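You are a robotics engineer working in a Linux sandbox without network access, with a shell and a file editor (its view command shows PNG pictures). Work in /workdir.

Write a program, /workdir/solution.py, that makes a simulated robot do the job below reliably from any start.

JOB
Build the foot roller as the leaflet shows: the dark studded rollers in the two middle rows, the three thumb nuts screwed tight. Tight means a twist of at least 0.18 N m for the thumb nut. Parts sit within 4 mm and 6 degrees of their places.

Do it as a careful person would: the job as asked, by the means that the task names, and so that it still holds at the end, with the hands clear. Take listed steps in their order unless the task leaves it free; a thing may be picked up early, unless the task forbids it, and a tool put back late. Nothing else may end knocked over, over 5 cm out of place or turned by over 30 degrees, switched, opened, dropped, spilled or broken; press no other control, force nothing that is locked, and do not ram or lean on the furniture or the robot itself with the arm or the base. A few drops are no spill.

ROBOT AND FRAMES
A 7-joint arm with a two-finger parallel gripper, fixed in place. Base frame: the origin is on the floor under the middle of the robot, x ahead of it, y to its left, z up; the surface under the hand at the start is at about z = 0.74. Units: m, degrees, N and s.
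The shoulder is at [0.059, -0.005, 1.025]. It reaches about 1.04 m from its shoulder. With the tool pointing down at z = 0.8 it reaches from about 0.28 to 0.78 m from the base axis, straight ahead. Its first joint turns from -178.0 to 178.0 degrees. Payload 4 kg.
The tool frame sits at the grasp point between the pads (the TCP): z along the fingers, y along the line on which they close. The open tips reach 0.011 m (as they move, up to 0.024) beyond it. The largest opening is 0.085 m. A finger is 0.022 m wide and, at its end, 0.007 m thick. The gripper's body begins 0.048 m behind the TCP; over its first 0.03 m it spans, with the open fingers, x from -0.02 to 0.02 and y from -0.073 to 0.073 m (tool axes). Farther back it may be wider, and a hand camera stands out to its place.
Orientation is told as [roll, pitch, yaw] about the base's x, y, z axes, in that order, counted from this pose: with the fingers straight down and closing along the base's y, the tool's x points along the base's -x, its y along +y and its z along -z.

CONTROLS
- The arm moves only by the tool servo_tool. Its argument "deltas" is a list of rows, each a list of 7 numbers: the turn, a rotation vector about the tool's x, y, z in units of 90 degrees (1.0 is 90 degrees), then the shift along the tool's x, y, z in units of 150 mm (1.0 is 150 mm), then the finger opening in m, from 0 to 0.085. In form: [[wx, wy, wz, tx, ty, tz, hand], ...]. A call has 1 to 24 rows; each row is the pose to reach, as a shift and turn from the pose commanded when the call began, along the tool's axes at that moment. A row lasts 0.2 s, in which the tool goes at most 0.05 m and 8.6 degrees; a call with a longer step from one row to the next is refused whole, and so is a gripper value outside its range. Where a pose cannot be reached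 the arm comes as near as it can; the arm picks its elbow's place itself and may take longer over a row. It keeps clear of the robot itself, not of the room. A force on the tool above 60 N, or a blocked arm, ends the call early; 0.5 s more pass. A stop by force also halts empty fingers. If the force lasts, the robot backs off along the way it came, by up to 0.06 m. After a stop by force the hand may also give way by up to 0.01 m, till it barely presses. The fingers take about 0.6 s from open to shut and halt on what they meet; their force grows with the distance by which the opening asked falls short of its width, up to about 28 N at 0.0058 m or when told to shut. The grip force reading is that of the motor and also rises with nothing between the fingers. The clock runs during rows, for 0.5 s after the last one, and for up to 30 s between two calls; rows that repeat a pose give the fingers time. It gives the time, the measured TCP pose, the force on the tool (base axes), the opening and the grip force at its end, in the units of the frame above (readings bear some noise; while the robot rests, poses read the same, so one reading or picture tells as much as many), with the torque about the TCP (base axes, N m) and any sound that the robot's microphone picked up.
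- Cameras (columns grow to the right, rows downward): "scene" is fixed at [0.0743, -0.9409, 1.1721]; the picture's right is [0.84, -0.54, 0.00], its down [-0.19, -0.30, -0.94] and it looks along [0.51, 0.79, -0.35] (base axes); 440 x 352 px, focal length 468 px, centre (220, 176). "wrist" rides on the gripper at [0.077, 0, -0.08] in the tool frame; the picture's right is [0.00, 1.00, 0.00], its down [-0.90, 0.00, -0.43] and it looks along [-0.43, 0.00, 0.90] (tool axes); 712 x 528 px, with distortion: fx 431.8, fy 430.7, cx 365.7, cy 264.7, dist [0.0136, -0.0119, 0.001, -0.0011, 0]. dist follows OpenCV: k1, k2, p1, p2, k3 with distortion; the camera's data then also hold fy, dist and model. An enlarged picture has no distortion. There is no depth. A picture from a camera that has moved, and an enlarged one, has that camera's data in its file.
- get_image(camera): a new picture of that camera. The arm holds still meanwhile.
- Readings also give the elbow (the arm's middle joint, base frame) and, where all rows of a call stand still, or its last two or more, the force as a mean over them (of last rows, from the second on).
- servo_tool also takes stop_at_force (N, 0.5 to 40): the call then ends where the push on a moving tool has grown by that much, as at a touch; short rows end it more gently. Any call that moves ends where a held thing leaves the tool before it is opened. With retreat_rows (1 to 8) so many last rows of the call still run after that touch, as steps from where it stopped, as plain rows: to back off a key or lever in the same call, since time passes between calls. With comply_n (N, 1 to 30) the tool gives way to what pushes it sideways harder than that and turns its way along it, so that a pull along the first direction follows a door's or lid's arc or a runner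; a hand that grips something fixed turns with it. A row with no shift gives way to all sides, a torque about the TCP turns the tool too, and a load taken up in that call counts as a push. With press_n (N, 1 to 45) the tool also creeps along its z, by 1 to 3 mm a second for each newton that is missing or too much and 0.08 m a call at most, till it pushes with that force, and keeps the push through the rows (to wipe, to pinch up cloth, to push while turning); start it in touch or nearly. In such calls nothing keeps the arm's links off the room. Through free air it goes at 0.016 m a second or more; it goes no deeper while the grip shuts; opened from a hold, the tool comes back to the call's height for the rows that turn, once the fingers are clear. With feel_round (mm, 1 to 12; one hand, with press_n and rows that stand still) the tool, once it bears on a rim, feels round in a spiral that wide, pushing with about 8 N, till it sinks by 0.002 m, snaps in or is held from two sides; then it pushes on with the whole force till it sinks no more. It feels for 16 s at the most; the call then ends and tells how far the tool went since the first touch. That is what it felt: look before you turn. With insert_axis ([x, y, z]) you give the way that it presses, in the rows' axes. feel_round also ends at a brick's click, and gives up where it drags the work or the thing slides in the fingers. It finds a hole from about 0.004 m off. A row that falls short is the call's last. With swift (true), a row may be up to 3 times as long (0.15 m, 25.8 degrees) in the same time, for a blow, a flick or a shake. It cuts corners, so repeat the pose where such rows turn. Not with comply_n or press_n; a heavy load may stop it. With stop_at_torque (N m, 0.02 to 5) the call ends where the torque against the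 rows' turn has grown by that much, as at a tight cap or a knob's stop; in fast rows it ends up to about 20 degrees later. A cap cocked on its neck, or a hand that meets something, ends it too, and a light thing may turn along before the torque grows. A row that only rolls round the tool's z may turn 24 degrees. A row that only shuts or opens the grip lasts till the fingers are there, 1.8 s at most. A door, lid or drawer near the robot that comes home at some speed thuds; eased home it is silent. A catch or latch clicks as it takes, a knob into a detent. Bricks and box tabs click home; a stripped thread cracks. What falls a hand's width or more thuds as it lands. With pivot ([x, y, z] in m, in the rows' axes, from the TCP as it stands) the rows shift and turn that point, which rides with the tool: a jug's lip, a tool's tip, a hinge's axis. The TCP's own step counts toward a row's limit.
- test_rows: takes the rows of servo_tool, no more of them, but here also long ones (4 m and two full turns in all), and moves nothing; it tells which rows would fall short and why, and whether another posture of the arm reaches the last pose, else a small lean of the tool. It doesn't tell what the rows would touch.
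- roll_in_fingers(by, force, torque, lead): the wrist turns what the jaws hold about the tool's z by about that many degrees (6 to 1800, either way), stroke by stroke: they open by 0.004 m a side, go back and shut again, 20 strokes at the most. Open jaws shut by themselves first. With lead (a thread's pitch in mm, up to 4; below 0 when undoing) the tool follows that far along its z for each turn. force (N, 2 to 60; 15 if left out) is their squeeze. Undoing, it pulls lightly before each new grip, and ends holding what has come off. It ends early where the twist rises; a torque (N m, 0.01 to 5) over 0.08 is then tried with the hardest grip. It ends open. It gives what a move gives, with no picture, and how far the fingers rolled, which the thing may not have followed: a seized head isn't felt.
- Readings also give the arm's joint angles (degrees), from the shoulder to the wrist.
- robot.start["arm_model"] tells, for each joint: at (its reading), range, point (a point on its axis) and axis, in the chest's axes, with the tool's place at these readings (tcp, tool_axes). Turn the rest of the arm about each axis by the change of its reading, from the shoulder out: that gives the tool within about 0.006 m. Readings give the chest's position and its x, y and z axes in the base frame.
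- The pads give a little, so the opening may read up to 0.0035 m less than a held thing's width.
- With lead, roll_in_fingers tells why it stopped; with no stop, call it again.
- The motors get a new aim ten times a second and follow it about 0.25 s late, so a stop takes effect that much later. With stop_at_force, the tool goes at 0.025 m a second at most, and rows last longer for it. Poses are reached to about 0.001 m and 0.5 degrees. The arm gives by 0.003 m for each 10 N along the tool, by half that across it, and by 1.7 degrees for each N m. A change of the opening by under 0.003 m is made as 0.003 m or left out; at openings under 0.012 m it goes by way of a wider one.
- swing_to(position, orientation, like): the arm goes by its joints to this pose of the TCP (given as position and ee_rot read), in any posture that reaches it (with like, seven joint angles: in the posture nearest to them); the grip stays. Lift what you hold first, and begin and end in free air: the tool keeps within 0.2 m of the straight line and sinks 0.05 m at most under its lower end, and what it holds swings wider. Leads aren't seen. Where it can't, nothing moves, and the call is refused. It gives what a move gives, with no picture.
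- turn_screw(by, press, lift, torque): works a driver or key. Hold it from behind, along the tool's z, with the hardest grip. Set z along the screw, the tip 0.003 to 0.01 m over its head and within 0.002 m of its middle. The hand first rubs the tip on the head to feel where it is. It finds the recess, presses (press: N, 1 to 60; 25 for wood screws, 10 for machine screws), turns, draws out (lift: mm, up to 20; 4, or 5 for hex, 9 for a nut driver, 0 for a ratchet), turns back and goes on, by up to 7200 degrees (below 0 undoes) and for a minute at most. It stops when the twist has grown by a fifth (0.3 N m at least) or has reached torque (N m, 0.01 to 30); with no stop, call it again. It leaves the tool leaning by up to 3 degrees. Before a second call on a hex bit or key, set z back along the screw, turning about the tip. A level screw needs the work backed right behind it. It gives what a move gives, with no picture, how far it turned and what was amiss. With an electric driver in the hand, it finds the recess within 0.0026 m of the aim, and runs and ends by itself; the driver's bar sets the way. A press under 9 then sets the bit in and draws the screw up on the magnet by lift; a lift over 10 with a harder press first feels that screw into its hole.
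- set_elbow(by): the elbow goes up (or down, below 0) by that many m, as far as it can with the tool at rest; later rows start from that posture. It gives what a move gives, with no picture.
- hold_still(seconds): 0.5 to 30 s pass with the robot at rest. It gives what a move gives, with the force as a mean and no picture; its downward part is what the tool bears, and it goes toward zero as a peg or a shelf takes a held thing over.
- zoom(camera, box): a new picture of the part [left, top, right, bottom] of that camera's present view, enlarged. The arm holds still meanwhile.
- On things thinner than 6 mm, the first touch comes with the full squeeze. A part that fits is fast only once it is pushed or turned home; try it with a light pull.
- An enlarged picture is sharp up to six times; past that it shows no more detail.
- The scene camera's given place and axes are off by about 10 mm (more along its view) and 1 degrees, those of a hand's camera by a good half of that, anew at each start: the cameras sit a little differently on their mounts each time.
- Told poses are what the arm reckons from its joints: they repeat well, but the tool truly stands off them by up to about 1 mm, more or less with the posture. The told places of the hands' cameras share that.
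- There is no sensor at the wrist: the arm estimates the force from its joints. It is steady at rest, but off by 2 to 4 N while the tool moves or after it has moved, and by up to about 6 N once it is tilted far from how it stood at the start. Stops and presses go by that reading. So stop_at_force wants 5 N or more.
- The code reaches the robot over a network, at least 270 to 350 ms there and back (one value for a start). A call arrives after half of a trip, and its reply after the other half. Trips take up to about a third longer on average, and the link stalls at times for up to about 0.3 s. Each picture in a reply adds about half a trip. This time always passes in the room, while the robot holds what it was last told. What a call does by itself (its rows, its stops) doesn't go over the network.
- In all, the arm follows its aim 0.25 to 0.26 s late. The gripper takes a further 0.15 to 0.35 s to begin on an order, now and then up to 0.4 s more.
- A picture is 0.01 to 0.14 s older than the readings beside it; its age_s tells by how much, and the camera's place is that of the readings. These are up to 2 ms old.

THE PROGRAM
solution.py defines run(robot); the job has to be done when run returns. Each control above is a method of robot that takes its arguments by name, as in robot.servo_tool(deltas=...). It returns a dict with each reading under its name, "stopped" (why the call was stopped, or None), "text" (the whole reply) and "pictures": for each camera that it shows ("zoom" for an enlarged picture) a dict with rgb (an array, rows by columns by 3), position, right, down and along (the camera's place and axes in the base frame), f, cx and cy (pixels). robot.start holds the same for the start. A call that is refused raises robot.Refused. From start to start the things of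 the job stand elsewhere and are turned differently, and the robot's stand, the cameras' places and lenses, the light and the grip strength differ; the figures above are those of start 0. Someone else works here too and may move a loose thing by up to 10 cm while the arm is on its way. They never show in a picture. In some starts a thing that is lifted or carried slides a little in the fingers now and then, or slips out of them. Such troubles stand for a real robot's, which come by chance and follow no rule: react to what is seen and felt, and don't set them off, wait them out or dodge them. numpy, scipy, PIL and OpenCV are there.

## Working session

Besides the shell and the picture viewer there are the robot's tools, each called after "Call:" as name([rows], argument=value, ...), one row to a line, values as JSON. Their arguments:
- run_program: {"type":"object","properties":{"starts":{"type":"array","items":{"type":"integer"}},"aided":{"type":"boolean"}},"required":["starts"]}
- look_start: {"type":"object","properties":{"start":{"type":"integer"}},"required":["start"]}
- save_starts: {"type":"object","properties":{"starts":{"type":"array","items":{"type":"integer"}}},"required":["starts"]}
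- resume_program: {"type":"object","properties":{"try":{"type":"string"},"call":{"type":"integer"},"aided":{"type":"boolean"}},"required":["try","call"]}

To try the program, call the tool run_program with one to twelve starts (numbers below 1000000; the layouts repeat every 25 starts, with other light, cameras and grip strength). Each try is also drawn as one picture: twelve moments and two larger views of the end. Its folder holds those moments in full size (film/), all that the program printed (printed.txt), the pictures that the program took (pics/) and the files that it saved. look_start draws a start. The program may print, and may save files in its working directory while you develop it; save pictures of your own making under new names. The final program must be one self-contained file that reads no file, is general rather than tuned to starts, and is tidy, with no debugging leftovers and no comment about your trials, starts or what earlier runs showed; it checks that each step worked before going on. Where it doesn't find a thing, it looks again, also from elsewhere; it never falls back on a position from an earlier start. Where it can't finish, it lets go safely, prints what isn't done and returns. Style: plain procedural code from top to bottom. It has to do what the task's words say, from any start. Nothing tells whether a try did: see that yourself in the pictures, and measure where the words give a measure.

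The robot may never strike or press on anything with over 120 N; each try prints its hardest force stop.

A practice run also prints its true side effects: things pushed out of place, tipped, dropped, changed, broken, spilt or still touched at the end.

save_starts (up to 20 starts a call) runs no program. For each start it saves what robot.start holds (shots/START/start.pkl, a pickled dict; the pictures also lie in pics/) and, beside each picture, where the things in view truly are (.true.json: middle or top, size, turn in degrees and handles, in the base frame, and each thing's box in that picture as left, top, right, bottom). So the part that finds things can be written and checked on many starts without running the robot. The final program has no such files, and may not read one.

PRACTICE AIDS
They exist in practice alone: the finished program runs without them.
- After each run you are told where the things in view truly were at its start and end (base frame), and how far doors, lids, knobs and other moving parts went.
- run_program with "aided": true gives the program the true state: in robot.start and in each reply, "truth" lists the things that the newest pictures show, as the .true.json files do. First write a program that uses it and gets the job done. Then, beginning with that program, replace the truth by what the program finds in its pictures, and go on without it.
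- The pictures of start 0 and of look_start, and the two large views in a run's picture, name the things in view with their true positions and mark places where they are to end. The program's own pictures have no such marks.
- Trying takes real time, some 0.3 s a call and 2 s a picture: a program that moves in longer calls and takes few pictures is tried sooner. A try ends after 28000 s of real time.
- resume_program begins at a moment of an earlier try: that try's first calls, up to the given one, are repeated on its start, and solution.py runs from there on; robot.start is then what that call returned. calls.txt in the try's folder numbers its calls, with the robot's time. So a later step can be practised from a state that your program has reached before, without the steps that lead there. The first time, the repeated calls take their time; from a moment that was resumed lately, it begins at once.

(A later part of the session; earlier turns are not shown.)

```bash
cd /workdir; cat > tmp/lay.py <<'E'
import json,pickle,numpy as np,sys
for i in range(25):
    try: d=pickle.load(open(f'shots/{i}/start.pkl','rb'))
    except Exception as e: continue
    T=json.load(open(f'shots/{i}/pics/000_scene.true.json'))['things']
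    w=d['pictures']['wrist']
    print(i,'tcp',d['position'],'cam',np.round(w['position']-d['position'],4),np.round(w['along'],3),w['f'],w['cx'],w['cy'],'chest',d['chest position'])
    s=''
    for t in T:
        if 'roller'==t['name'][-6:]: continue
        s+=f" {t['name'].split()[-1]}{t['centre']}/{t['yaw']:.0f}"
    print('   ',s)
    R=[t for t in T if t['name'][-6:]=='roller']
    print('   ',' '.join(f"{t['name'][0]}{t['centre'][:2]}/{t['yaw']:.0f}" for t in R), set(tuple(t['size']) for t in T))
E
python3 tmp/lay.py
```

```text
0 tcp [0.5103, 0.1432, 1.0237] cam [-0.0764  0.0004  0.0802] [ 0.431 -0.    -0.902] 431.8 365.7 264.7 chest [0.0, -0.0001, 1.0249]
     frame[0.645, -0.098, 0.774]/-88 rail[0.658, -0.3, 0.762]/-88 rail[0.659, -0.352, 0.762]/-88 rail[0.661, -0.404, 0.762]/-88 nut[0.434, -0.505, 0.748]/40 nut[0.616, -0.584, 0.748]/17 nut[0.724, -0.451, 0.754]/-155 tray[0.644, 0.19, 0.748]/-88
    r[0.549, 0.252]/-89 r[0.615, 0.125]/-88 s[0.553, 0.123]/-88 s[0.674, 0.255]/-88 s[0.677, 0.127]/-88 s[0.739, 0.128]/-88 r[0.612, 0.253]/-88 r[0.736, 0.256]/-88 {(0.26, 0.27, 0.016), (0.261, 0.224, 0.069), (0.11, 0.031, 0.031), (0.026, 0.026, 0.017), (0.018, 0.224, 0.02)}
1 tcp [0.4521, 0.0838, 1.0845] cam [-0.0776  0.0003  0.0793] [ 0.431  0.001 -0.902] 431.8 365.7 264.7 chest [0.0001, 0.0001, 1.025]
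     frame[0.615, -0.197, 0.774]/-85 rail[0.645, -0.4, 0.762]/-90 rail[0.645, -0.452, 0.762]/-90 rail[0.645, -0.504, 0.762]/-90 nut[0.457, -0.518, 0.748]/102 nut[0.44, -0.318, 0.748]/115 nut[0.76, -0.678, 0.748]/77 tray[0.645, 0.09, 0.748]/-90
    r[0.552, 0.154]/-90 r[0.614, 0.026]/-90 s[0.552, 0.026]/-90 s[0.676, 0.154]/-90 s[0.676, 0.026]/-90 s[0.738, 0.026]/-90 r[0.614, 0.154]/-90 r[0.738, 0.154]/-90 {(0.26, 0.27, 0.016), (0.261, 0.224, 0.069), (0.11, 0.031, 0.031), (0.026, 0.026, 0.017), (0.018, 0.224, 0.02)}
2 tcp [0.4601, 0.0055, 1.0511] cam [-0.0768  0.0009  0.0802] [ 0.432  0.001 -0.902] 431.8 365.7 264.7 chest [-0.0002, -0.0003, 1.0248]
     frame[0.64, -0.049, 0.774]/-86 rail[0.645, -0.25, 0.762]/-90 rail[0.645, -0.302, 0.762]/-90 rail[0.645, -0.354, 0.762]/-90 nut[0.399, -0.198, 0.748]/55 nut[0.467, -0.15, 0.748]/101 nut[0.837, -0.412, 0.748]/-67 tray[0.645, 0.24, 0.748]/-90
    r[0.552, 0.304]/-90 r[0.614, 0.176]/-90 s[0.552, 0.176]/-90 s[0.676, 0.304]/-90 s[0.676, 0.176]/-90 s[0.738, 0.176]/-90 r[0.614, 0.304]/-90 r[0.738, 0.304]/-90 {(0.26, 0.27, 0.016), (0.261, 0.224, 0.069), (0.11, 0.031, 0.031), (0.026, 0.026, 0.017), (0.018, 0.224, 0.02)}
3 tcp [0.4596, -0.0098, 1.0221] cam [-0.0773  0.0015  0.0799] [ 0.43  -0.001 -0.903] 431.8 365.7 264.7 chest [-0.0003, -0.0002, 1.0248]
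     frame[0.64, -0.1, 0.774]/-90 rail[0.47, -0.211, 0.75]/7 rail[0.645, -0.352, 0.762]/-90 rail[0.645, -0.404, 0.762]/-90 nut[0.596, -0.575, 0.748]/-126 nut[0.844, -0.365, 0.748]/141 nut[0.9, -0.438, 0.748]/174 tray[0.645, 0.19, 0.748]/-90
    r[0.552, 0.254]/-90 r[0.614, 0.126]/-90 s[0.552, 0.126]/-90 s[0.676, 0.254]/-90 s[0.676, 0.126]/-90 s[0.738, 0.126]/-90 r[0.614, 0.254]/-90 r[0.738, 0.254]/-90 {(0.26, 0.27, 0.016), (0.261, 0.224, 0.069), (0.11, 0.031, 0.031), (0.026, 0.026, 0.017), (0.018, 0.224, 0.02)}
4 tcp [0.5433, -0.0083, 1.0134] cam [-0.076  -0.0001  0.0799] [ 0.432  0.    -0.902] 431.8 365.7 264.7 chest [-0.0002, 0.0003, 1.0249]
     frame[0.648, -0.139, 0.774]/-90 rail[0.645, -0.35, 0.762]/-90 rail[0.645, -0.402, 0.762]/-90 rail[0.645, -0.454, 0.762]/-90 nut[0.488, -0.411, 0.748]/96 nut[0.393, -0.174, 0.748]/-148 nut[0.858, -0.438, 0.748]/67 tray[0.645, 0.14, 0.748]/-90
    r[0.552, 0.204]/-90 r[0.614, 0.076]/-90 s[0.552, 0.076]/-90 s[0.676, 0.204]/-90 s[0.676, 0.076]/-90 s[0.738, 0.076]/-90 r[0.614, 0.204]/-90 r[0.738, 0.204]/-90 {(0.26, 0.27, 0.016), (0.261, 0.224, 0.069), (0.11, 0.031, 0.031), (0.026, 0.026, 0.017), (0.018, 0.224, 0.02)}
5 tcp [0.4277, -0.2031, 1.0869] cam [-0.0758 -0.0008  0.0801] [ 0.429 -0.002 -0.904] 431.8 365.7 264.7 chest [0.0001, 0.0001, 1.0249]
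     frame[0.624, -0.098, 0.774]/-90 rail[0.645, -0.3, 0.762]/-90 rail[0.645, -0.352, 0.762]/-90 rail[0.645, -0.404, 0.762]/-90 nut[0.431, -0.393, 0.748]/158 nut[0.738, -0.561, 0.748]/64 nut[0.831, -0.456, 0.748]/91 tray[0.645, -0.39, 0.748]/-90
    r[0.552, 0.254]/-90 r[0.614, 0.126]/-90 s[0.552, 0.126]/-90 s[0.676, 0.254]/-90 s[0.676, 0.126]/-90 s[0.738, 0.126]/-90 r[0.614, 0.254]/-90 r[0.738, 0.254]/-90 {(0.26, 0.27, 0.016), (0.261, 0.224, 0.069), (0.11, 0.031, 0.031), (0.026, 0.026, 0.017), (0.018, 0.224, 0.02)}
6 tcp [0.4596, -0.0227, 1.0506] cam [-0.0766  0.001   0.0803] [ 0.431 -0.001 -0.902] 431.8 365.7 264.7 chest [0.0, -0.0, 1.0248]
     frame[0.628, -0.149, 0.774]/-91 rail[0.65, -0.602, 0.75]/92 rail[0.645, -0.402, 0.762]/-90 rail[0.645, -0.454, 0.762]/-90 nut[0.443, -0.504, 0.748]/125 nut[0.57, -0.341, 0.755]/158 nut[0.823, -0.408, 0.748]/-35 tray[0.645, 0.14, 0.748]/-90
    r[0.552, 0.204]/-90 r[0.614, 0.076]/-90 s[0.552, 0.076]/-90 s[0.676, 0.204]/-90 s[0.676, 0.076]/-90 s[0.738, 0.076]/-90 r[0.614, 0.204]/-90 r[0.738, 0.204]/-90 {(0.26, 0.27, 0.016), (0.261, 0.224, 0.069), (0.11, 0.031, 0.031), (0.026, 0.026, 0.017), (0.018, 0.224, 0.02)}
7 tcp [0.3483, -0.3218, 1.0189] cam [-0.0768 -0.0009  0.0804] [ 0.43  -0.001 -0.903] 431.8 365.7 264.7 chest [-0.0001, -0.0001, 1.0247]
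     frame[0.609, -0.149, 0.774]/-85 rail[0.645, -0.35, 0.762]/-90 rail[0.645, -0.402, 0.762]/-90 rail[0.645, -0.454, 0.762]/-90 nut[0.381, -0.185, 0.748]/112 nut[0.687, -0.521, 0.754]/14 nut[0.758, -0.529, 0.754]/-178 tray[0.645, -0.44, 0.748]/-90
    r[0.552, 0.204]/-90 r[0.614, 0.076]/-90 s[0.552, 0.076]/-90 s[0.676, 0.204]/-90 s[0.676, 0.076]/-90 s[0.738, 0.076]/-90 r[0.614, 0.204]/-90 r[0.738, 0.204]/-90 {(0.26, 0.27, 0.016), (0.261, 0.224, 0.069), (0.11, 0.031, 0.031), (0.026, 0.026, 0.017), (0.018, 0.224, 0.02)}
8 tcp [0.5424, -0.0481, 1.0066] cam [-0.0763 -0.0004  0.0798] [ 0.432 -0.003 -0.902] 431.8 365.7 264.7 chest [-0.0002, 0.0, 1.0247]
     frame[0.64, -0.1, 0.774]/-90 rail[0.645, -0.3, 0.762]/-90 rail[0.645, -0.352, 0.762]/-90 rail[0.645, -0.404, 0.762]/-90 nut[0.386, -0.241, 0.748]/74 nut[0.726, -0.489, 0.754]/-26 nut[0.76, -0.574, 0.748]/-67 tray[0.645, 0.19, 0.748]/-90
    r[0.552, 0.254]/-90 r[0.614, 0.126]/-90 s[0.552, 0.126]/-90 s[0.676, 0.254]/-90 s[0.676, 0.126]/-90 s[0.738, 0.126]/-90 r[0.614, 0.254]/-90 r[0.738, 0.254]/-90 {(0.26, 0.27, 0.016), (0.261, 0.224, 0.069), (0.11, 0.031, 0.031), (0.026, 0.026, 0.017), (0.018, 0.224, 0.02)}
9 tcp [0.4165, 0.1949, 1.0791] cam [-0.0777 -0.0008  0.0802] [ 0.431 -0.    -0.902] 431.8 365.7 264.7 chest [-0.0, 0.0002, 1.0247]
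     frame[0.636, -0.098, 0.774]/-87 rail[0.645, -0.3, 0.762]/-90 rail[0.645, -0.352, 0.762]/-90 rail[0.645, -0.404, 0.762]/-90 nut[0.656, -0.57, 0.748]/13 nut[0.852, -0.36, 0.748]/-8 nut[0.898, -0.417, 0.748]/95 tray[0.645, 0.19, 0.748]/-90
    r[0.552, 0.254]/-90 r[0.614, 0.126]/-90 s[0.552, 0.126]/-90 s[0.676, 0.254]/-90 s[0.676, 0.126]/-90 s[0.738, 0.126]/-90 r[0.614, 0.254]/-90 r[0.738, 0.254]/-90 {(0.26, 0.27, 0.016), (0.261, 0.224, 0.069), (0.11, 0.031, 0.031), (0.026, 0.026, 0.017), (0.018, 0.224, 0.02)}
10 tcp [0.4472, -0.1072, 1.0541] cam [-0.0747  0.0005  0.0771] [ 0.432 -0.001 -0.902] 431.8 365.7 264.7 chest [-0.0, 0.0001, 1.0246]
     frame[0.635, -0.098, 0.774]/-93 rail[0.643, -0.3, 0.762]/-91 rail[0.642, -0.352, 0.762]/-91 rail[0.641, -0.404, 0.762]/-91 nut[0.523, -0.48, 0.754]/-116 nut[0.414, -0.23, 0.748]/-9 nut[0.872, -0.44, 0.748]/-51
    r[0.563, 0.257]/-92 r[0.623, 0.127]/-91 s[0.56, 0.129]/-91 s[0.688, 0.253]/-91 s[0.685, 0.126]/-91 s[0.747, 0.124]/-91 r[0.626, 0.255]/-91 r[0.75, 0.252]/-91 {(0.026, 0.026, 0.017), (0.018, 0.224, 0.02), (0.11, 0.031, 0.031), (0.261, 0.224, 0.069)}
11 tcp [0.4178, -0.1924, 1.0807] cam [-0.0758  0.001   0.0805] [ 0.429 -0.001 -0.903] 431.8 365.7 264.7 chest [-0.0001, -0.0001, 1.025]
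     frame[0.634, -0.105, 0.774]/-92 rail[0.645, -0.3, 0.762]/-90 rail[0.645, -0.352, 0.762]/-90 rail[0.645, -0.404, 0.762]/-90 nut[0.445, -0.289, 0.748]/92 nut[0.65, -0.6, 0.748]/14 nut[0.902, -0.362, 0.748]/95
    r[0.552, 0.254]/-90 r[0.614, 0.126]/-90 s[0.552, 0.126]/-90 s[0.676, 0.254]/-90 s[0.676, 0.126]/-90 s[0.738, 0.126]/-90 r[0.614, 0.254]/-90 r[0.738, 0.254]/-90 {(0.026, 0.026, 0.017), (0.018, 0.224, 0.02), (0.11, 0.031, 0.031), (0.261, 0.224, 0.069)}
12 tcp [0.4982, -0.2178, 1.0141] cam [-0.0778 -0.0005  0.0801] [ 0.431 -0.002 -0.902] 431.8 365.7 264.7 chest [0.0, -0.0, 1.0249]
     frame[0.62, -0.089, 0.774]/-89 rail[0.552, -0.541, 0.75]/-97 rail[0.645, -0.352, 0.762]/-90 rail[0.645, -0.404, 0.762]/-90 nut[0.376, -0.256, 0.748]/112 nut[0.671, -0.453, 0.754]/155 nut[0.728, -0.567, 0.748]/-46 tray[0.645, -0.39, 0.748]/-90
    r[0.552, 0.254]/-90 r[0.614, 0.126]/-90 s[0.552, 0.126]/-90 s[0.676, 0.254]/-90 s[0.676, 0.126]/-90 s[0.738, 0.126]/-90 r[0.614, 0.254]/-90 r[0.738, 0.254]/-90 {(0.26, 0.27, 0.016), (0.261, 0.224, 0.069), (0.11, 0.031, 0.031), (0.026, 0.026, 0.017), (0.018, 0.224, 0.02)}
13 tcp [0.424, -0.2409, 1.0726] cam [-0.0766  0.0009  0.0801] [ 0.43  -0.    -0.903] 431.8 365.7 264.7 chest [0.0001, -0.0, 1.025]
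     frame[0.64, -0.2, 0.774]/-90 rail[0.645, -0.4, 0.762]/-90 rail[0.645, -0.452, 0.762]/-90 rail[0.645, -0.504, 0.762]/-90 nut[0.438, -0.481, 0.748]/141 nut[0.398, -0.239, 0.748]/57 nut[0.872, -0.46, 0.748]/-154
    r[0.552, 0.154]/-90 r[0.614, 0.026]/-90 s[0.552, 0.026]/-90 s[0.676, 0.154]/-90 s[0.676, 0.026]/-90 s[0.738, 0.026]/-90 r[0.614, 0.154]/-90 r[0.738, 0.154]/-90 {(0.026, 0.026, 0.017), (0.018, 0.224, 0.02), (0.11, 0.031, 0.031), (0.261, 0.224, 0.069)}
14 tcp [0.5007, -0.0104, 1.0853] cam [-0.0779  0.0004  0.08  ] [ 0.431 -0.001 -0.902] 431.8 365.7 264.7 chest [0.0, 0.0001, 1.0248]
     frame[0.646, -0.198, 0.774]/-88 rail[0.645, -0.4, 0.762]/-90 rail[0.645, -0.452, 0.762]/-90 rail[0.645, -0.504, 0.762]/-90 nut[0.396, -0.248, 0.748]/93 nut[0.636, -0.603, 0.754]/178 nut[0.841, -0.52, 0.748]/-54 tray[0.645, 0.09, 0.748]/-90
    r[0.552, 0.154]/-90 r[0.614, 0.026]/-90 s[0.552, 0.026]/-90 s[0.676, 0.154]/-90 s[0.676, 0.026]/-90 s[0.738, 0.026]/-90 r[0.614, 0.154]/-90 r[0.738, 0.154]/-90 {(0.26, 0.27, 0.016), (0.261, 0.224, 0.069), (0.11, 0.031, 0.031), (0.026, 0.026, 0.017), (0.018, 0.224, 0.02)}
15 tcp [0.2802, -0.4219, 1.0106] cam [-0.078   0.      0.0802] [ 0.43  -0.001 -0.903] 431.8 365.7 264.7 chest [-0.0001, 0.0001, 1.0247]
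     frame[0.64, -0.15, 0.774]/-90 rail[0.645, -0.35, 0.762]/-90 rail[0.645, -0.402, 0.762]/-90 rail[0.645, -0.454, 0.762]/-90 nut[0.394, -0.259, 0.748]/44 nut[0.833, -0.537, 0.748]/-177 nut[0.832, -0.39, 0.748]/-89
    r[0.552, 0.204]/-90 r[0.614, 0.076]/-90 s[0.552, 0.076]/-90 s[0.676, 0.204]/-90 s[0.676, 0.076]/-90 s[0.738, 0.076]/-90 r[0.614, 0.204]/-90 r[0.738, 0.204]/-90 {(0.026, 0.026, 0.017), (0.018, 0.224, 0.02), (0.11, 0.031, 0.031), (0.261, 0.224, 0.069)}
16 tcp [0.4212, 0.1841, 1.0614] cam [-0.0759  0.      0.0802] [ 0.432 -0.002 -0.902] 431.8 365.7 264.7 chest [-0.0002, 0.0, 1.0248]
     frame[0.635, -0.046, 0.774]/-92 rail[0.645, -0.25, 0.762]/-90 rail[0.645, -0.302, 0.762]/-90 rail[0.645, -0.354, 0.762]/-90 nut[0.495, -0.459, 0.748]/105 nut[0.668, -0.446, 0.754]/26 nut[0.75, -0.452, 0.754]/57 tray[0.645, 0.24, 0.748]/-90
    r[0.552, 0.304]/-90 r[0.614, 0.176]/-90 s[0.552, 0.176]/-90 s[0.676, 0.304]/-90 s[0.676, 0.176]/-90 s[0.738, 0.176]/-90 r[0.614, 0.304]/-90 r[0.738, 0.304]/-90 {(0.26, 0.27, 0.016), (0.261, 0.224, 0.069), (0.11, 0.031, 0.031), (0.026, 0.026, 0.017), (0.018, 0.224, 0.02)}
17 tcp [0.4412, 0.2054, 1.0637] cam [-0.0758 -0.0005  0.0804] [ 0.431 -0.    -0.902] 431.8 365.7 264.7 chest [-0.0001, -0.0002, 1.0248]
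     frame[0.64, -0.05, 0.774]/-90 rail[0.481, -0.211, 0.75]/-9 rail[0.645, -0.302, 0.762]/-90 rail[0.645, -0.354, 0.762]/-90 nut[0.472, -0.361, 0.748]/-11 nut[0.625, -0.246, 0.754]/-147 nut[0.835, -0.335, 0.748]/-124 tray[0.645, 0.24, 0.748]/-90
    r[0.552, 0.304]/-90 r[0.614, 0.176]/-90 s[0.552, 0.176]/-90 s[0.676, 0.304]/-90 s[0.676, 0.176]/-90 s[0.738, 0.176]/-90 r[0.614, 0.304]/-90 r[0.738, 0.304]/-90 {(0.26, 0.27, 0.016), (0.261, 0.224, 0.069), (0.11, 0.031, 0.031), (0.026, 0.026, 0.017), (0.018, 0.224, 0.02)}
18 tcp [0.3906, -0.3102, 1.0149] cam [-0.0794 -0.0003  0.0793] [ 0.428 -0.002 -0.904] 431.8 365.7 264.7 chest [0.0, -0.0001, 1.0249]
     frame[0.629, -0.099, 0.774]/-89 rail[0.645, -0.3, 0.762]/-90 rail[0.645, -0.352, 0.762]/-90 rail[0.645, -0.404, 0.762]/-90 nut[0.414, -0.239, 0.748]/146 nut[0.428, -0.397, 0.748]/77 nut[0.738, -0.603, 0.748]/-47 tray[0.645, -0.39, 0.748]/-90
    r[0.552, 0.254]/-90 r[0.614, 0.126]/-90 s[0.552, 0.126]/-90 s[0.676, 0.254]/-90 s[0.676, 0.126]/-90 s[0.738, 0.126]/-90 r[0.614, 0.254]/-90 r[0.738, 0.254]/-90 {(0.26, 0.27, 0.016), (0.261, 0.224, 0.069), (0.11, 0.031, 0.031), (0.026, 0.026, 0.017), (0.018, 0.224, 0.02)}
19 tcp [0.4611, -0.0001, 1.0325] cam [-0.0788  0.0004  0.0796] [ 0.434 -0.001 -0.901] 431.8 365.7 264.7 chest [0.0, -0.0, 1.0248]
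     frame[0.632, -0.106, 0.774]/-89 rail[0.645, -0.3, 0.762]/-90 rail[0.645, -0.352, 0.762]/-90 rail[0.645, -0.404, 0.762]/-90 nut[0.44, -0.513, 0.748]/177 nut[0.854, -0.557, 0.748]/-83 nut[0.842, -0.365, 0.748]/122 tray[0.645, 0.19, 0.748]/-90
    r[0.552, 0.254]/-90 r[0.614, 0.126]/-90 s[0.552, 0.126]/-90 s[0.676, 0.254]/-90 s[0.676, 0.126]/-90 s[0.738, 0.126]/-90 r[0.614, 0.254]/-90 r[0.738, 0.254]/-90 {(0.26, 0.27, 0.016), (0.261, 0.224, 0.069), (0.11, 0.031, 0.031), (0.026, 0.026, 0.017), (0.018, 0.224, 0.02)}
20 tcp [0.3391, -0.3103, 1.0821] cam [-0.0781 -0.0003  0.0801] [ 0.43   0.001 -0.902] 431.8 365.7 264.7 chest [0.0001, -0.0001, 1.0248]
     frame[0.643, -0.013, 0.774]/-92 rail[0.655, -0.202, 0.762]/-90 rail[0.655, -0.254, 0.762]/-90 rail[0.655, -0.306, 0.762]/-90 nut[0.486, -0.053, 0.748]/97 nut[0.697, -0.351, 0.754]/-33 nut[0.771, -0.401, 0.754]/-81
    r[0.562, 0.352]/-90 r[0.624, 0.224]/-90 s[0.562, 0.224]/-90 s[0.687, 0.352]/-90 s[0.686, 0.224]/-90 s[0.748, 0.224]/-90 r[0.624, 0.352]/-90 r[0.749, 0.352]/-90 {(0.026, 0.026, 0.017), (0.018, 0.224, 0.02), (0.11, 0.031, 0.031), (0.261, 0.224, 0.069)}
21 tcp [0.3121, -0.338, 1.0506] cam [-0.0778  0.0008  0.0801] [ 0.43  -0.002 -0.903] 431.8 365.7 264.7 chest [0.0, 0.0002, 1.0247]
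     frame[0.633, -0.199, 0.774]/-89 rail[0.645, -0.4, 0.762]/-90 rail[0.645, -0.452, 0.762]/-90 rail[0.645, -0.504, 0.762]/-90 nut[0.462, -0.5, 0.748]/-109 nut[0.494, -0.395, 0.748]/-133 nut[0.864, -0.569, 0.748]/-95
    r[0.552, 0.154]/-90 r[0.614, 0.026]/-90 s[0.552, 0.026]/-90 s[0.676, 0.154]/-90 s[0.676, 0.026]/-90 s[0.738, 0.026]/-90 r[0.614, 0.154]/-90 r[0.738, 0.154]/-90 {(0.026, 0.026, 0.017), (0.018, 0.224, 0.02), (0.11, 0.031, 0.031), (0.261, 0.224, 0.069)}
22 tcp [0.5095, -0.188, 0.993] cam [-0.0767  0.0012  0.0803] [ 0.43   0.    -0.903] 431.8 365.7 264.7 chest [-0.0002, 0.0, 1.0248]
     frame[0.625, -0.103, 0.774]/-94 rail[0.645, -0.3, 0.762]/-90 rail[0.645, -0.352, 0.762]/-90 rail[0.645, -0.404, 0.762]/-90 nut[0.471, -0.313, 0.748]/-103 nut[0.845, -0.382, 0.748]/131 nut[0.931, -0.372, 0.748]/-48 tray[0.645, -0.39, 0.748]/-90
    r[0.552, 0.254]/-90 r[0.614, 0.126]/-90 s[0.552, 0.126]/-90 s[0.676, 0.254]/-90 s[0.676, 0.126]/-90 s[0.738, 0.126]/-90 r[0.614, 0.254]/-90 r[0.738, 0.254]/-90 {(0.26, 0.27, 0.016), (0.261, 0.224, 0.069), (0.11, 0.031, 0.031), (0.026, 0.026, 0.017), (0.018, 0.224, 0.02)}
23 tcp [0.2504, -0.3855, 0.9874] cam [-0.0761  0.0006  0.0804] [ 0.43  -0.001 -0.903] 431.8 365.7 264.7 chest [-0.0001, 0.0, 1.0247]
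     frame[0.64, -0.1, 0.774]/-90 rail[0.49, -0.302, 0.75]/2 rail[0.645, -0.352, 0.762]/-90 rail[0.645, -0.404, 0.762]/-90 nut[0.462, -0.509, 0.748]/126 nut[0.725, -0.565, 0.748]/112 nut[0.881, -0.364, 0.748]/68
    r[0.552, 0.254]/-90 r[0.614, 0.126]/-90 s[0.552, 0.126]/-90 s[0.676, 0.254]/-90 s[0.676, 0.126]/-90 s[0.738, 0.126]/-90 r[0.614, 0.254]/-90 r[0.738, 0.254]/-90 {(0.026, 0.026, 0.017), (0.018, 0.224, 0.02), (0.11, 0.031, 0.031), (0.261, 0.224, 0.069)}
24 tcp [0.4201, 0.1873, 1.0116] cam [-0.0763 -0.0007  0.08  ] [ 0.432 -0.    -0.902] 431.8 365.7 264.7 chest [0.0, 0.0003, 1.0248]
     frame[0.629, -0.102, 0.774]/-87 rail[0.645, -0.3, 0.762]/-90 rail[0.645, -0.352, 0.762]/-90 rail[0.645, -0.404, 0.762]/-90 nut[0.436, -0.456, 0.748]/140 nut[0.755, -0.476, 0.754]/-119 nut[0.886, -0.373, 0.748]/-151 tray[0.645, 0.19, 0.748]/-90
    r[0.552, 0.254]/-90 r[0.614, 0.126]/-90 s[0.552, 0.126]/-90 s[0.676, 0.254]/-90 s[0.676, 0.126]/-90 s[0.738, 0.126]/-90 r[0.614, 0.254]/-90 r[0.738, 0.254]/-90 {(0.26, 0.27, 0.016), (0.261, 0.224, 0.069), (0.11, 0.031, 0.031), (0.026, 0.026, 0.017), (0.018, 0.224, 0.02)}
```

```bash
cd /workdir; cat > solution.py <<'E'
import numpy as np, cv2, pickle
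def run(robot):
    print([m for m in dir(robot) if not m.startswith('_')])
    for i,b in enumerate([[70,100,220,220],[80,110,150,166],[130,100,200,156],[80,155,150,211],[130,150,210,214],[160,180,330,260]]):
        r=robot.zoom(camera='scene',box=b)
        p=r['pictures']['zoom']
        print(r['text'],{k:(v.shape if k=='rgb' else v) for k,v in p.items()})
    r=robot.zoom(camera='wrist',box=[300,200,680,480])
    p=r['pictures']['zoom']
    print(r['text'],{k:(v.shape if k=='rgb' else v) for k,v in p.items()})
    r=robot.servo_tool(deltas=[[0,0,0,0.1,0,0,0.085]])
    print({k:(v if k!='pictures' else list(v)) for k,v in r.items()})
    r=robot.test_rows(deltas=[[0,0,0,-3,0,1,0.085]])
    print(r)
    r=robot.hold_still(seconds=0.5)
    print(r)
E
```

```text
(no output)
```

Call:
run_program(starts=[5])

```text
start 5: the program ran to its end; ended at 7 s after 10 calls; force stops 0; side effects: none; picture: runs/004_start5/film.png
truly, at the start (base frame, m): foot roller frame middle [0.624, -0.098, 0.774], turned -90.0 degrees; ribbed roller middle [0.552, 0.254, 0.762], turned -90.0 degrees; ribbed roller middle [0.614, 0.126, 0.762], turned -90.0 degrees; studded roller middle [0.552, 0.126, 0.762], turned -90.0 degrees; studded roller middle [0.676, 0.254, 0.762], turned -90.0 degrees; studded roller middle [0.676, 0.126, 0.762], turned -90.0 degrees; studded roller middle [0.738, 0.126, 0.762], turned -90.0 degrees; ribbed roller middle [0.614, 0.254, 0.762], turned -90.0 degrees; ribbed roller middle [0.738, 0.254, 0.762], turned -90.0 degrees; cover rail middle [0.645, -0.3, 0.762], turned -90.0 degrees; cover rail middle [0.645, -0.352, 0.762], turned -90.0 degrees; cover rail middle [0.645, -0.404, 0.762], turned -90.0 degrees; thumb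 nut middle [0.431, -0.393, 0.748], turned 158.0 degrees; thumb nut middle [0.738, -0.561, 0.748], turned 64.0 degrees; thumb nut middle [0.831, -0.456, 0.748], turned 91.0 degrees; cover rail tray middle [0.645, -0.39, 0.748], turned -90.0 degrees
truly, at the end (base frame, m): foot roller frame middle [0.624, -0.098, 0.774], turned -90.0 degrees; ribbed roller middle [0.552, 0.254, 0.762], turned -90.0 degrees; ribbed roller middle [0.614, 0.126, 0.762], turned -90.0 degrees; studded roller middle [0.552, 0.126, 0.762], turned -90.0 degrees; studded roller middle [0.676, 0.254, 0.762], turned -90.0 degrees; studded roller middle [0.676, 0.126, 0.762], turned -90.0 degrees; studded roller middle [0.738, 0.126, 0.762], turned -90.0 degrees; ribbed roller middle [0.614, 0.254, 0.762], turned -90.0 degrees; ribbed roller middle [0.738, 0.254, 0.762], turned -90.0 degrees; cover rail middle [0.645, -0.3, 0.762], turned -90.0 degrees; cover rail middle [0.645, -0.352, 0.762], turned -90.0 degrees; cover rail middle [0.645, -0.404, 0.762], turned -90.0 degrees; thumb nut middle [0.431, -0.393, 0.748], turned 158.0 degrees; thumb nut middle [0.738, -0.561, 0.748], turned 64.0 degrees; thumb nut middle [0.831, -0.456, 0.748], turned 91.0 degrees
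'rgb': (352, 440, 3)}
1.88 times; it has an f, cx and cy of its own {'position': array([ 0.352 , -0.2038,  1.167 ]), 'right': array([ 2.2e-03,  1.0e+00, -8.0e-04]), 'down': array([ 0.9035, -0.0017,  0.4287]), 'along': array([ 0.4287, -0.0017, -0.9035]), 'f': 810.1, 'cx': 123.0, 'cy': 122.2, 'age_s': 0.031, 'rgb': (526, 712, 3)}
{'stopped': None, 'text': "time_s: 4.7\nposition: [0.4122, -0.2028, 1.0865]\nee_rot: [0.1, 0.0, -0.1]\nforce: [1.7, -1.5, 1.3]\ntorque: [0.1, 0.31, 0.15]\ngripper_width: 0.0851\ngripper_force: 0.1\njoint angles: [0.3, 14.5, 40.5, 85.2, -9.5, 83.8, -139.8]\nelbow: [0.1691, -0.0061, 1.431]\njoints allow a turn about the tool's z of: [40.0, -330.0]\nchest position: [0.0001, 0.0001, 1.0249]\nchest axes: [[1.0, 0.0, 0.0], [0.0, 1.0, 0.0], [0.0, 0.0, 1.0]]", 'time_s': 4.7, 'position': [0.4122, -0.2028, 1.0865], 'ee_rot': [0.1, 0.0, -0.1], 'force': [1.7, -1.5, 1.3], 'torque': [0.1, 0.31, 0.15], 'gripper_width': 0.0851, 'gripper_force': 0.1, 'joint angles': [0.3, 14.5, 40.5, 85.2, -9.5, 83.8, -139.8], 'elbow': [0.1691, -0.0061, 1.431], "joints allow a turn about the tool's z of": [40.0, -330.0], 'chest position': [0.0001, 0.0001, 1.0249], 'chest axes': [[1.0, 0.0, 0.0], [0.0, 1.0, 0.0], [0.0, 0.0, 1.0]], 'pictures': []}
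{'stopped': None, 'text': 'would fall short: row 1 (row 1: joint 4 at its end (1 is at the shoulder); short by 0.156 m and 0.0 degrees; no clear posture reaches the last pose from here)', 'would fall short': 'row 1 (row 1: joint 4 at its end (1 is at the shoulder); short by 0.156 m and 0.0 degrees; no clear posture reaches the last pose from here)', 'pictures': {}}
{'stopped': None, 'text': 'time_s: 6.5\nposition: [0.4125, -0.203, 1.0865]\nee_rot: [0.0, 0.0, -0.1]\nforce: [1.9, -1.7, 1.2]\nmean force: [1.94, -1.69, 1.23]\ntorque: [0.12, 0.33, 0.14]\ngripper_width: 0.0851\ngripper_force: 0.0\njoint angles: [0.3, 14.6, 40.5, 85.1, -9.5, 83.8, -139.8]\nelbow: [0.1699, -0.0062, 1.4311]\nchest position: [0.0001, 0.0001, 1.0249]\nchest axes: [[1.0, 0.0, 0.0], [0.0, 1.0, 0.0], [0.0, 0.0, 1.0]]', 'time_s': 6.5, 'position': [0.4125, -0.203, 1.0865], 'ee_rot': [0.0, 0.0, -0.1], 'force': [1.9, -1.7, 1.2], 'mean force': [1.94, -1.69, 1.23], 'torque': [0.12, 0.33, 0.14], 'gripper_width': 0.0851, 'gripper_force': 0.0, 'joint angles': [0.3, 14.6, 40.5, 85.1, -9.5, 83.8, -139.8], 'elbow': [0.1699, -0.0062, 1.4311], 'chest position': [0.0001, 0.0001, 1.0249], 'chest axes': [[1.0, 0.0, 0.0], [0.0, 1.0, 0.0], [0.0, 0.0, 1.0]], 'pictures': {}}
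```

```bash
cd /workdir; ls -R runs/004_start5; cat runs/004_start5/printed.txt | cut -c1-400 | head; cat runs/004_start5/calls.txt; python3 -c "
import cv2,glob,numpy as np
f=sorted(glob.glob('runs/004_start5/pics/*zoom*.png'))
print(f)
ims=[cv2.imread(i) for i in f[:6]]
ims=[cv2.resize(i,(660,528),interpolation=cv2.INTER_CUBIC) for i in ims]
cv2.imwrite('tmp/a.png',np.vstack([np.hstack(ims[:3]),np.hstack(ims[3:])]))
"
```

```text
runs/004_start5:
calls.txt
film
film.png
pics
printed.txt
solution.py

runs/004_start5/film:
00_0s.png
01_0s.png
02_0s.png
03_5s.png
04_5s.png
05_5s.png
06_5s.png
07_5s.png
08_5s.png
09_7s.png
10_7s.png
11_7s.png

runs/004_start5/pics:
000_scene.json
000_scene.png
000_wrist.json
000_wrist.png
001_zoom.json
001_zoom.png
002_zoom.json
002_zoom.png
003_zoom.json
003_zoom.png
004_zoom.json
004_zoom.png
005_zoom.json
005_zoom.png
006_zoom.json
006_zoom.png
007_zoom.json
007_zoom.png
['Refused', 'start']
2.93 times; it has an f, cx and cy of its own {'position': array([0.0184, 0.6069, 1.0671]), 'right': array([-0.7146, -0.6995,  0.    ]), 'down': array([-0.1461,  0.1493, -0.9779]), 'along': array([ 0.6841, -0.6988, -0.2089]), 'f': 1279.4, 'cx': 440.0, 'cy': 222.9, 'age_s': 0.028, 'rgb': (352, 440, 3)}
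6.29 times; it has an f, cx and cy of its own {'position': array([0.0184, 0.6069, 1.0671]), 'right': array([-0.7146, -0.6995,  0.    ]), 'down': array([-0.1461,  0.1493, -0.9779]), 'along': array([ 0.6841, -0.6988, -0.2089]), 'f': 2741.6, 'cx': 880.0, 'cy': 414.9, 'age_s': 0.036, 'rgb': (352, 440, 3)}
6.29 times; it has an f, cx and cy of its own {'position': array([0.0184, 0.6069, 1.0671]), 'right': array([-0.7146, -0.6995,  0.    ]), 'down': array([-0.1461,  0.1493, -0.9779]), 'along': array([ 0.6841, -0.6988, -0.2089]), 'f': 2741.6, 'cx': 565.7, 'cy': 477.7, 'age_s': 0.041, 'rgb': (352, 440, 3)}
6.29 times; it has an f, cx and cy of its own {'position': array([0.0184, 0.6069, 1.0671]), 'right': array([-0.7146, -0.6995,  0.    ]), 'down': array([-0.1461,  0.1493, -0.9779]), 'along': array([ 0.6841, -0.6988, -0.2089]), 'f': 2741.6, 'cx': 880.0, 'cy': 132.0, 'age_s': 0.027, 'rgb': (352, 440, 3)}
5.50 times; it has an f, cx and cy of its own {'position': array([0.0184, 0.6069, 1.0671]), 'right': array([-0.7146, -0.6995,  0.    ]), 'down': array([-0.1461,  0.1493, -0.9779]), 'along': array([ 0.6841, -0.6988, -0.2089]), 'f': 2398.9, 'cx': 495.0, 'cy': 143.0, 'age_s': 0.038, 'rgb': (352, 440, 3)}
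2.59 times; it has an f, cx and cy of its own {'position': array([0.0184, 0.6069, 1.0671]), 'right': array([-0.7146, -0.6995,  0.    ]), 'down': array([-0.1461,  0.1493, -0.9779]), 'along': array([ 0.6841, -0.6988, -0.2089]), 'f': 1128.9, 'cx': 155.3, 'cy': 62.1, 'age_s': 0.047, 'rgb': (352, 440, 3)}
1.88 times; it has an f, cx and cy of its own {'position': array([ 0.352 , -0.2038,  1.167 ]), 'right': array([ 2.2e-03,  1.0e+00, -8.0e-04]), 'down': array([ 0.9035, -0.0017,  0.4287]), 'along': array([ 0.4287, -0.0017, -0.9035]), 'f': 810.1, 'cx': 123.0, 'cy': 122.2, 'age_s': 0.031, 'rgb': (526, 712, 3)}
{'stopped': None, 'text': "time_s: 4.7\nposition: [0.4122, -0.2028, 1.0865]\nee_rot: [0.1, 0.0, -0.1]\nforce: [1.7, -1.5, 1.3]\ntorque: [0.1, 0.31, 0.15]\ngripper_width: 0.0851\ngripper_force: 0.1\njoint angles: [0.3, 14.5, 40.5, 85.2, -9.5, 83.8, -139.8]\nelbow: [0.1691, -0.0061, 1.431]\njoints allow a turn about the tool's z of: [40.0, -330.0]\nchest position: [0.0001, 0.0001, 1.0249]\nchest axe
{'stopped': None, 'text': 'would fall short: row 1 (row 1: joint 4 at its end (1 is at the shoulder); short by 0.156 m and 0.0 degrees; no clear posture reaches the last pose from here)', 'would fall short': 'row 1 (row 1: joint 4 at its end (1 is at the shoulder); short by 0.156 m and 0.0 degrees; no clear posture reaches the last pose from here)', 'pictures': {}}
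1 0.2 s zoom
2 0.8 s zoom
3 1.4 s zoom
4 1.9 s zoom
5 2.5 s zoom
6 3.0 s zoom
7 3.5 s zoom
8 4.7 s servo_tool
9 5.1 s test_rows
10 6.5 s hold_still
['runs/004_start5/pics/001_zoom.png', 'runs/004_start5/pics/002_zoom.png', 'runs/004_start5/pics/003_zoom.png', 'runs/004_start5/pics/004_zoom.png', 'runs/004_start5/pics/005_zoom.png', 'runs/004_start5/pics/006_zoom.png', 'runs/004_start5/pics/007_zoom.png']
```

View /workdir/tmp/a.png

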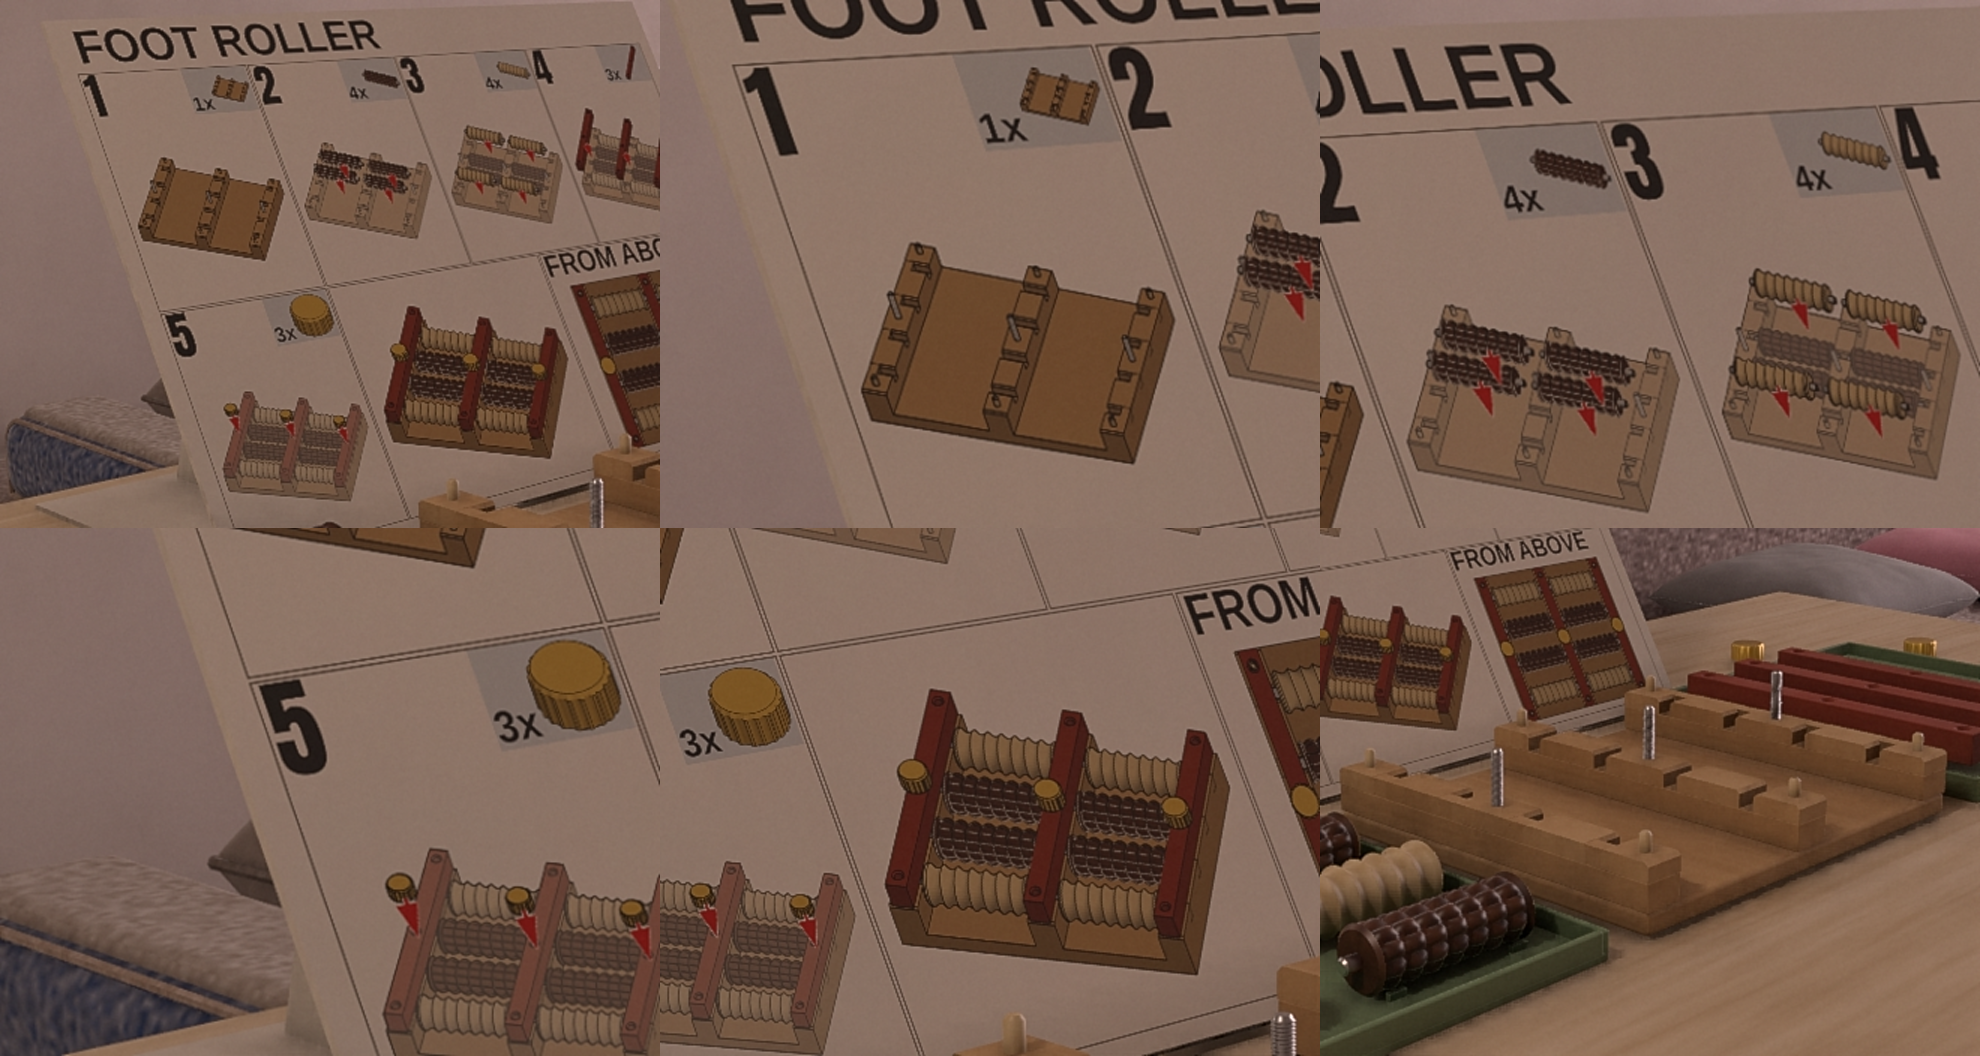

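```bash
cd /workdir; mkdir -p src; cat > src/explib.py <<'E'
import numpy as np, cv2, pickle, time
from scipy.spatial.transform import Rotation as Rot
R0=np.diag([-1.,1.,-1.])
S={}
def rot_of(e): return Rot.from_euler('xyz',e,degrees=True).as_matrix()@R0
def euler_of(R): return Rot.from_matrix(R@R0).as_euler('xyz',degrees=True)
def Rz(a): return Rot.from_euler('z',a,degrees=True).as_matrix()
def ori(yaw,lean=0,toward=0):
    ax=np.array([np.sin(np.radians(toward)),-np.cos(np.radians(toward)),0])
    return Rot.from_rotvec(ax*np.radians(lean)).as_matrix()@Rz(yaw)@R0
def note(r):
    if 'position' in r:
        S['p']=np.array(r['position']);S['R']=rot_of(r['ee_rot']);S['q']=np.array(r['joint angles']);S['r']=r
    return r
def init(robot):
    S['robot']=robot;S['hand']=0.085;note(robot.start);S['pics']=[]
    S['arm']=robot.start.get('arm_model') or ARM
ARM={'at': [-9.73, 30.06, -45.29, 79.69, 21.3, 78.89, 144.24], 'range': [[-175.0, 175.0], [-126.0, 126.0], [-175.0, 175.0], [2.0, 145.0], [-175.0, 175.0], [-117.0, 117.0], [-175.0, 175.0]], 'point': [[0.06, 0.0, -0.1284], [0.0591, -0.0053, 0.0], [0.1619, -0.0294, 0.1821], [0.2627, -0.0421, 0.3664], [0.4257, 0.0823, 0.3287], [0.51, 0.1432, 0.3084], [0.51, 0.1433, 0.1409]], 'axis': [[0.0, 0.0, 1.0], [0.169, 0.9856, 0.0], [-0.4938, 0.0847, -0.8655], [-0.4873, 0.7973, 0.356], [-0.797, -0.5728, 0.1918], [-0.5837, 0.812, -0.0004], [-0.0009, -0.0001, 1.0]], 'slides': [False, False, False, False, False, False, False], 'tcp': [0.5102, 0.1433, -0.0011], 'tool_axes': [[-1.0, 0.001, -0.0009], [0.001, 1.0, 0.0001], [0.0009, 0.0001, -1.0]]}
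def fk(q):
    a=S.get('arm',ARM);R=np.eye(3);t=np.array([0,0,1.0249]);P=[];A=[]
    for i in range(7):
        p=np.array(a['point'][i]);x=np.array(a['axis'][i])
        P.append(R@p+t);A.append(R@x)
        Ri=cv2.Rodrigues(x/np.linalg.norm(x)*np.radians(q[i]-a['at'][i]))[0]
        t=t+R@(p-Ri@p);R=R@Ri
    return R@np.array(a['tcp'])+t,R@np.array(a['tool_axes']).T,np.array(P),np.array(A)
def ik(p,R):
    az=np.degrees(np.arctan2(p[1],p[0]-0.06));best=None
    rg=np.array(S.get('arm',ARM)['range'])
    for q7 in (0,120,-120):
        q=np.array([az,50,0,60,0,60,q7],float)
        q[0]=az*np.sign(S.get('arm',ARM)['axis'][0][2])
        for it in range(60):
            t,Rt,P,A=fk(q)
            e=np.r_[p-t,0.3*Rot.from_matrix(R@Rt.T).as_rotvec()]
            J=np.vstack([np.cross(A,t-P).T,0.3*A.T]);J[:,2]=0
            d=np.degrees(J.T@np.linalg.solve(J@J.T+1e-4*np.eye(6),e))
            q=np.clip(q+d*min(1,25/max(np.abs(d).max(),1e-9)),rg[:,0],rg[:,1])
            if np.linalg.norm(e)<2e-4: return q
    return None
def swing(p,R):
    p=np.array(p,float);q=ik(p,R)
    r=note(S['robot'].swing_to(position=[float(x) for x in p],orientation=[float(x) for x in euler_of(R)],like=[float(x) for x in q]))
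    print('swing',np.round(p,3),np.round(q),r['position'],r['ee_rot'],r['joint angles'],r['stopped'],r['time_s'])
    return r
def move(p=None,R=None,hand=None,step=0.04,hold=0,**kw):
    p=S['p'] if p is None else np.array(p,float);R=S['R'] if R is None else R
    if hand is not None:S['hand']=hand
    while True:
        d=S['R'].T@(p-S['p']);w=Rot.from_matrix(S['R'].T@R).as_rotvec(degrees=True)
        n=max(1,int(np.ceil(max(np.linalg.norm(d)/step,np.linalg.norm(w)/8))))
        m=min(n,24-hold)
        rows=[[*(w*k/n/90),*(d*k/n/0.15),S['hand']] for k in range(1,m+1)]
        rows+=[rows[-1]]*hold
        r=note(S['robot'].servo_tool(deltas=[[float(x) for x in a] for a in rows],**kw))
        if m==n or r['stopped']:break
    print('move',np.round(p,4),r['position'],r['ee_rot'],r['joint angles'],r['force'],r['gripper_width'],r['gripper_force'],r['stopped'],r['time_s'])
    return r
def snap(tag='',box=None,cam='wrist'):
    r=S['robot'].get_image(camera=cam) if box is None else S['robot'].zoom(camera=cam,box=box)
    pic=dict(r['pictures'][cam if box is None else 'zoom'],tag=tag,p=S['p'],R=S['R'],truth=r.get('truth'),text=r['text'])
    pickle.dump(pic,open(f'pic{len(S["pics"]):03d}.pkl','wb'));S['pics'].append(0)
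    return pic
E
cat > src/e1.py <<'E'
def run(robot):
    init(robot)
    T=robot.start['truth']
    T=T['things'] if isinstance(T,dict) else T
    F=[t for t in T if 'frame' in t['name']][0]
    c=np.array(F['centre']);c[2]=0
    swing(c+[-0.03,0,1.05],ori(180));snap()
    move(c+[-0.05,0,0.92],ori(180),hold=2);snap()
    move(c+[-0.05,0,0.92],ori(90),hold=2);snap()
    move(c+[-0.0,0,0.86],ori(90),hold=2);snap()
    move(c+[-0.0,0.12,0.86],ori(90),hold=2);snap()
    move(c+[-0.0,0.0,0.92],ori(180),hold=2);snap()
    move(c+[-0.0,0,0.92],ori(270),hold=2);snap()
    move(c+[-0.0,0,0.86],ori(270),hold=2);snap()
    move(c+[-0.0,0,0.86],ori(180),hold=2);snap()
    move(c+[-0.0,0,0.90],ori(180,25),hold=2);snap()
    move(c+[-0.0,-0.25,0.90],ori(180,25),hold=2);snap()
    move(c+[-0.0,0.28,0.90],ori(180,25),hold=2);snap()
    move(c+[-0.05,0.0,1.0],ori(180,70),hold=2);snap()
    move(c+[-0.05,-0.3,1.0],ori(180,70),hold=2);snap()
    move(hand=0.03,hold=4);snap()
    move(hand=0.0,hold=4);snap()
E
cat src/explib.py src/e1.py > solution.py
```

```text
(no output)
```

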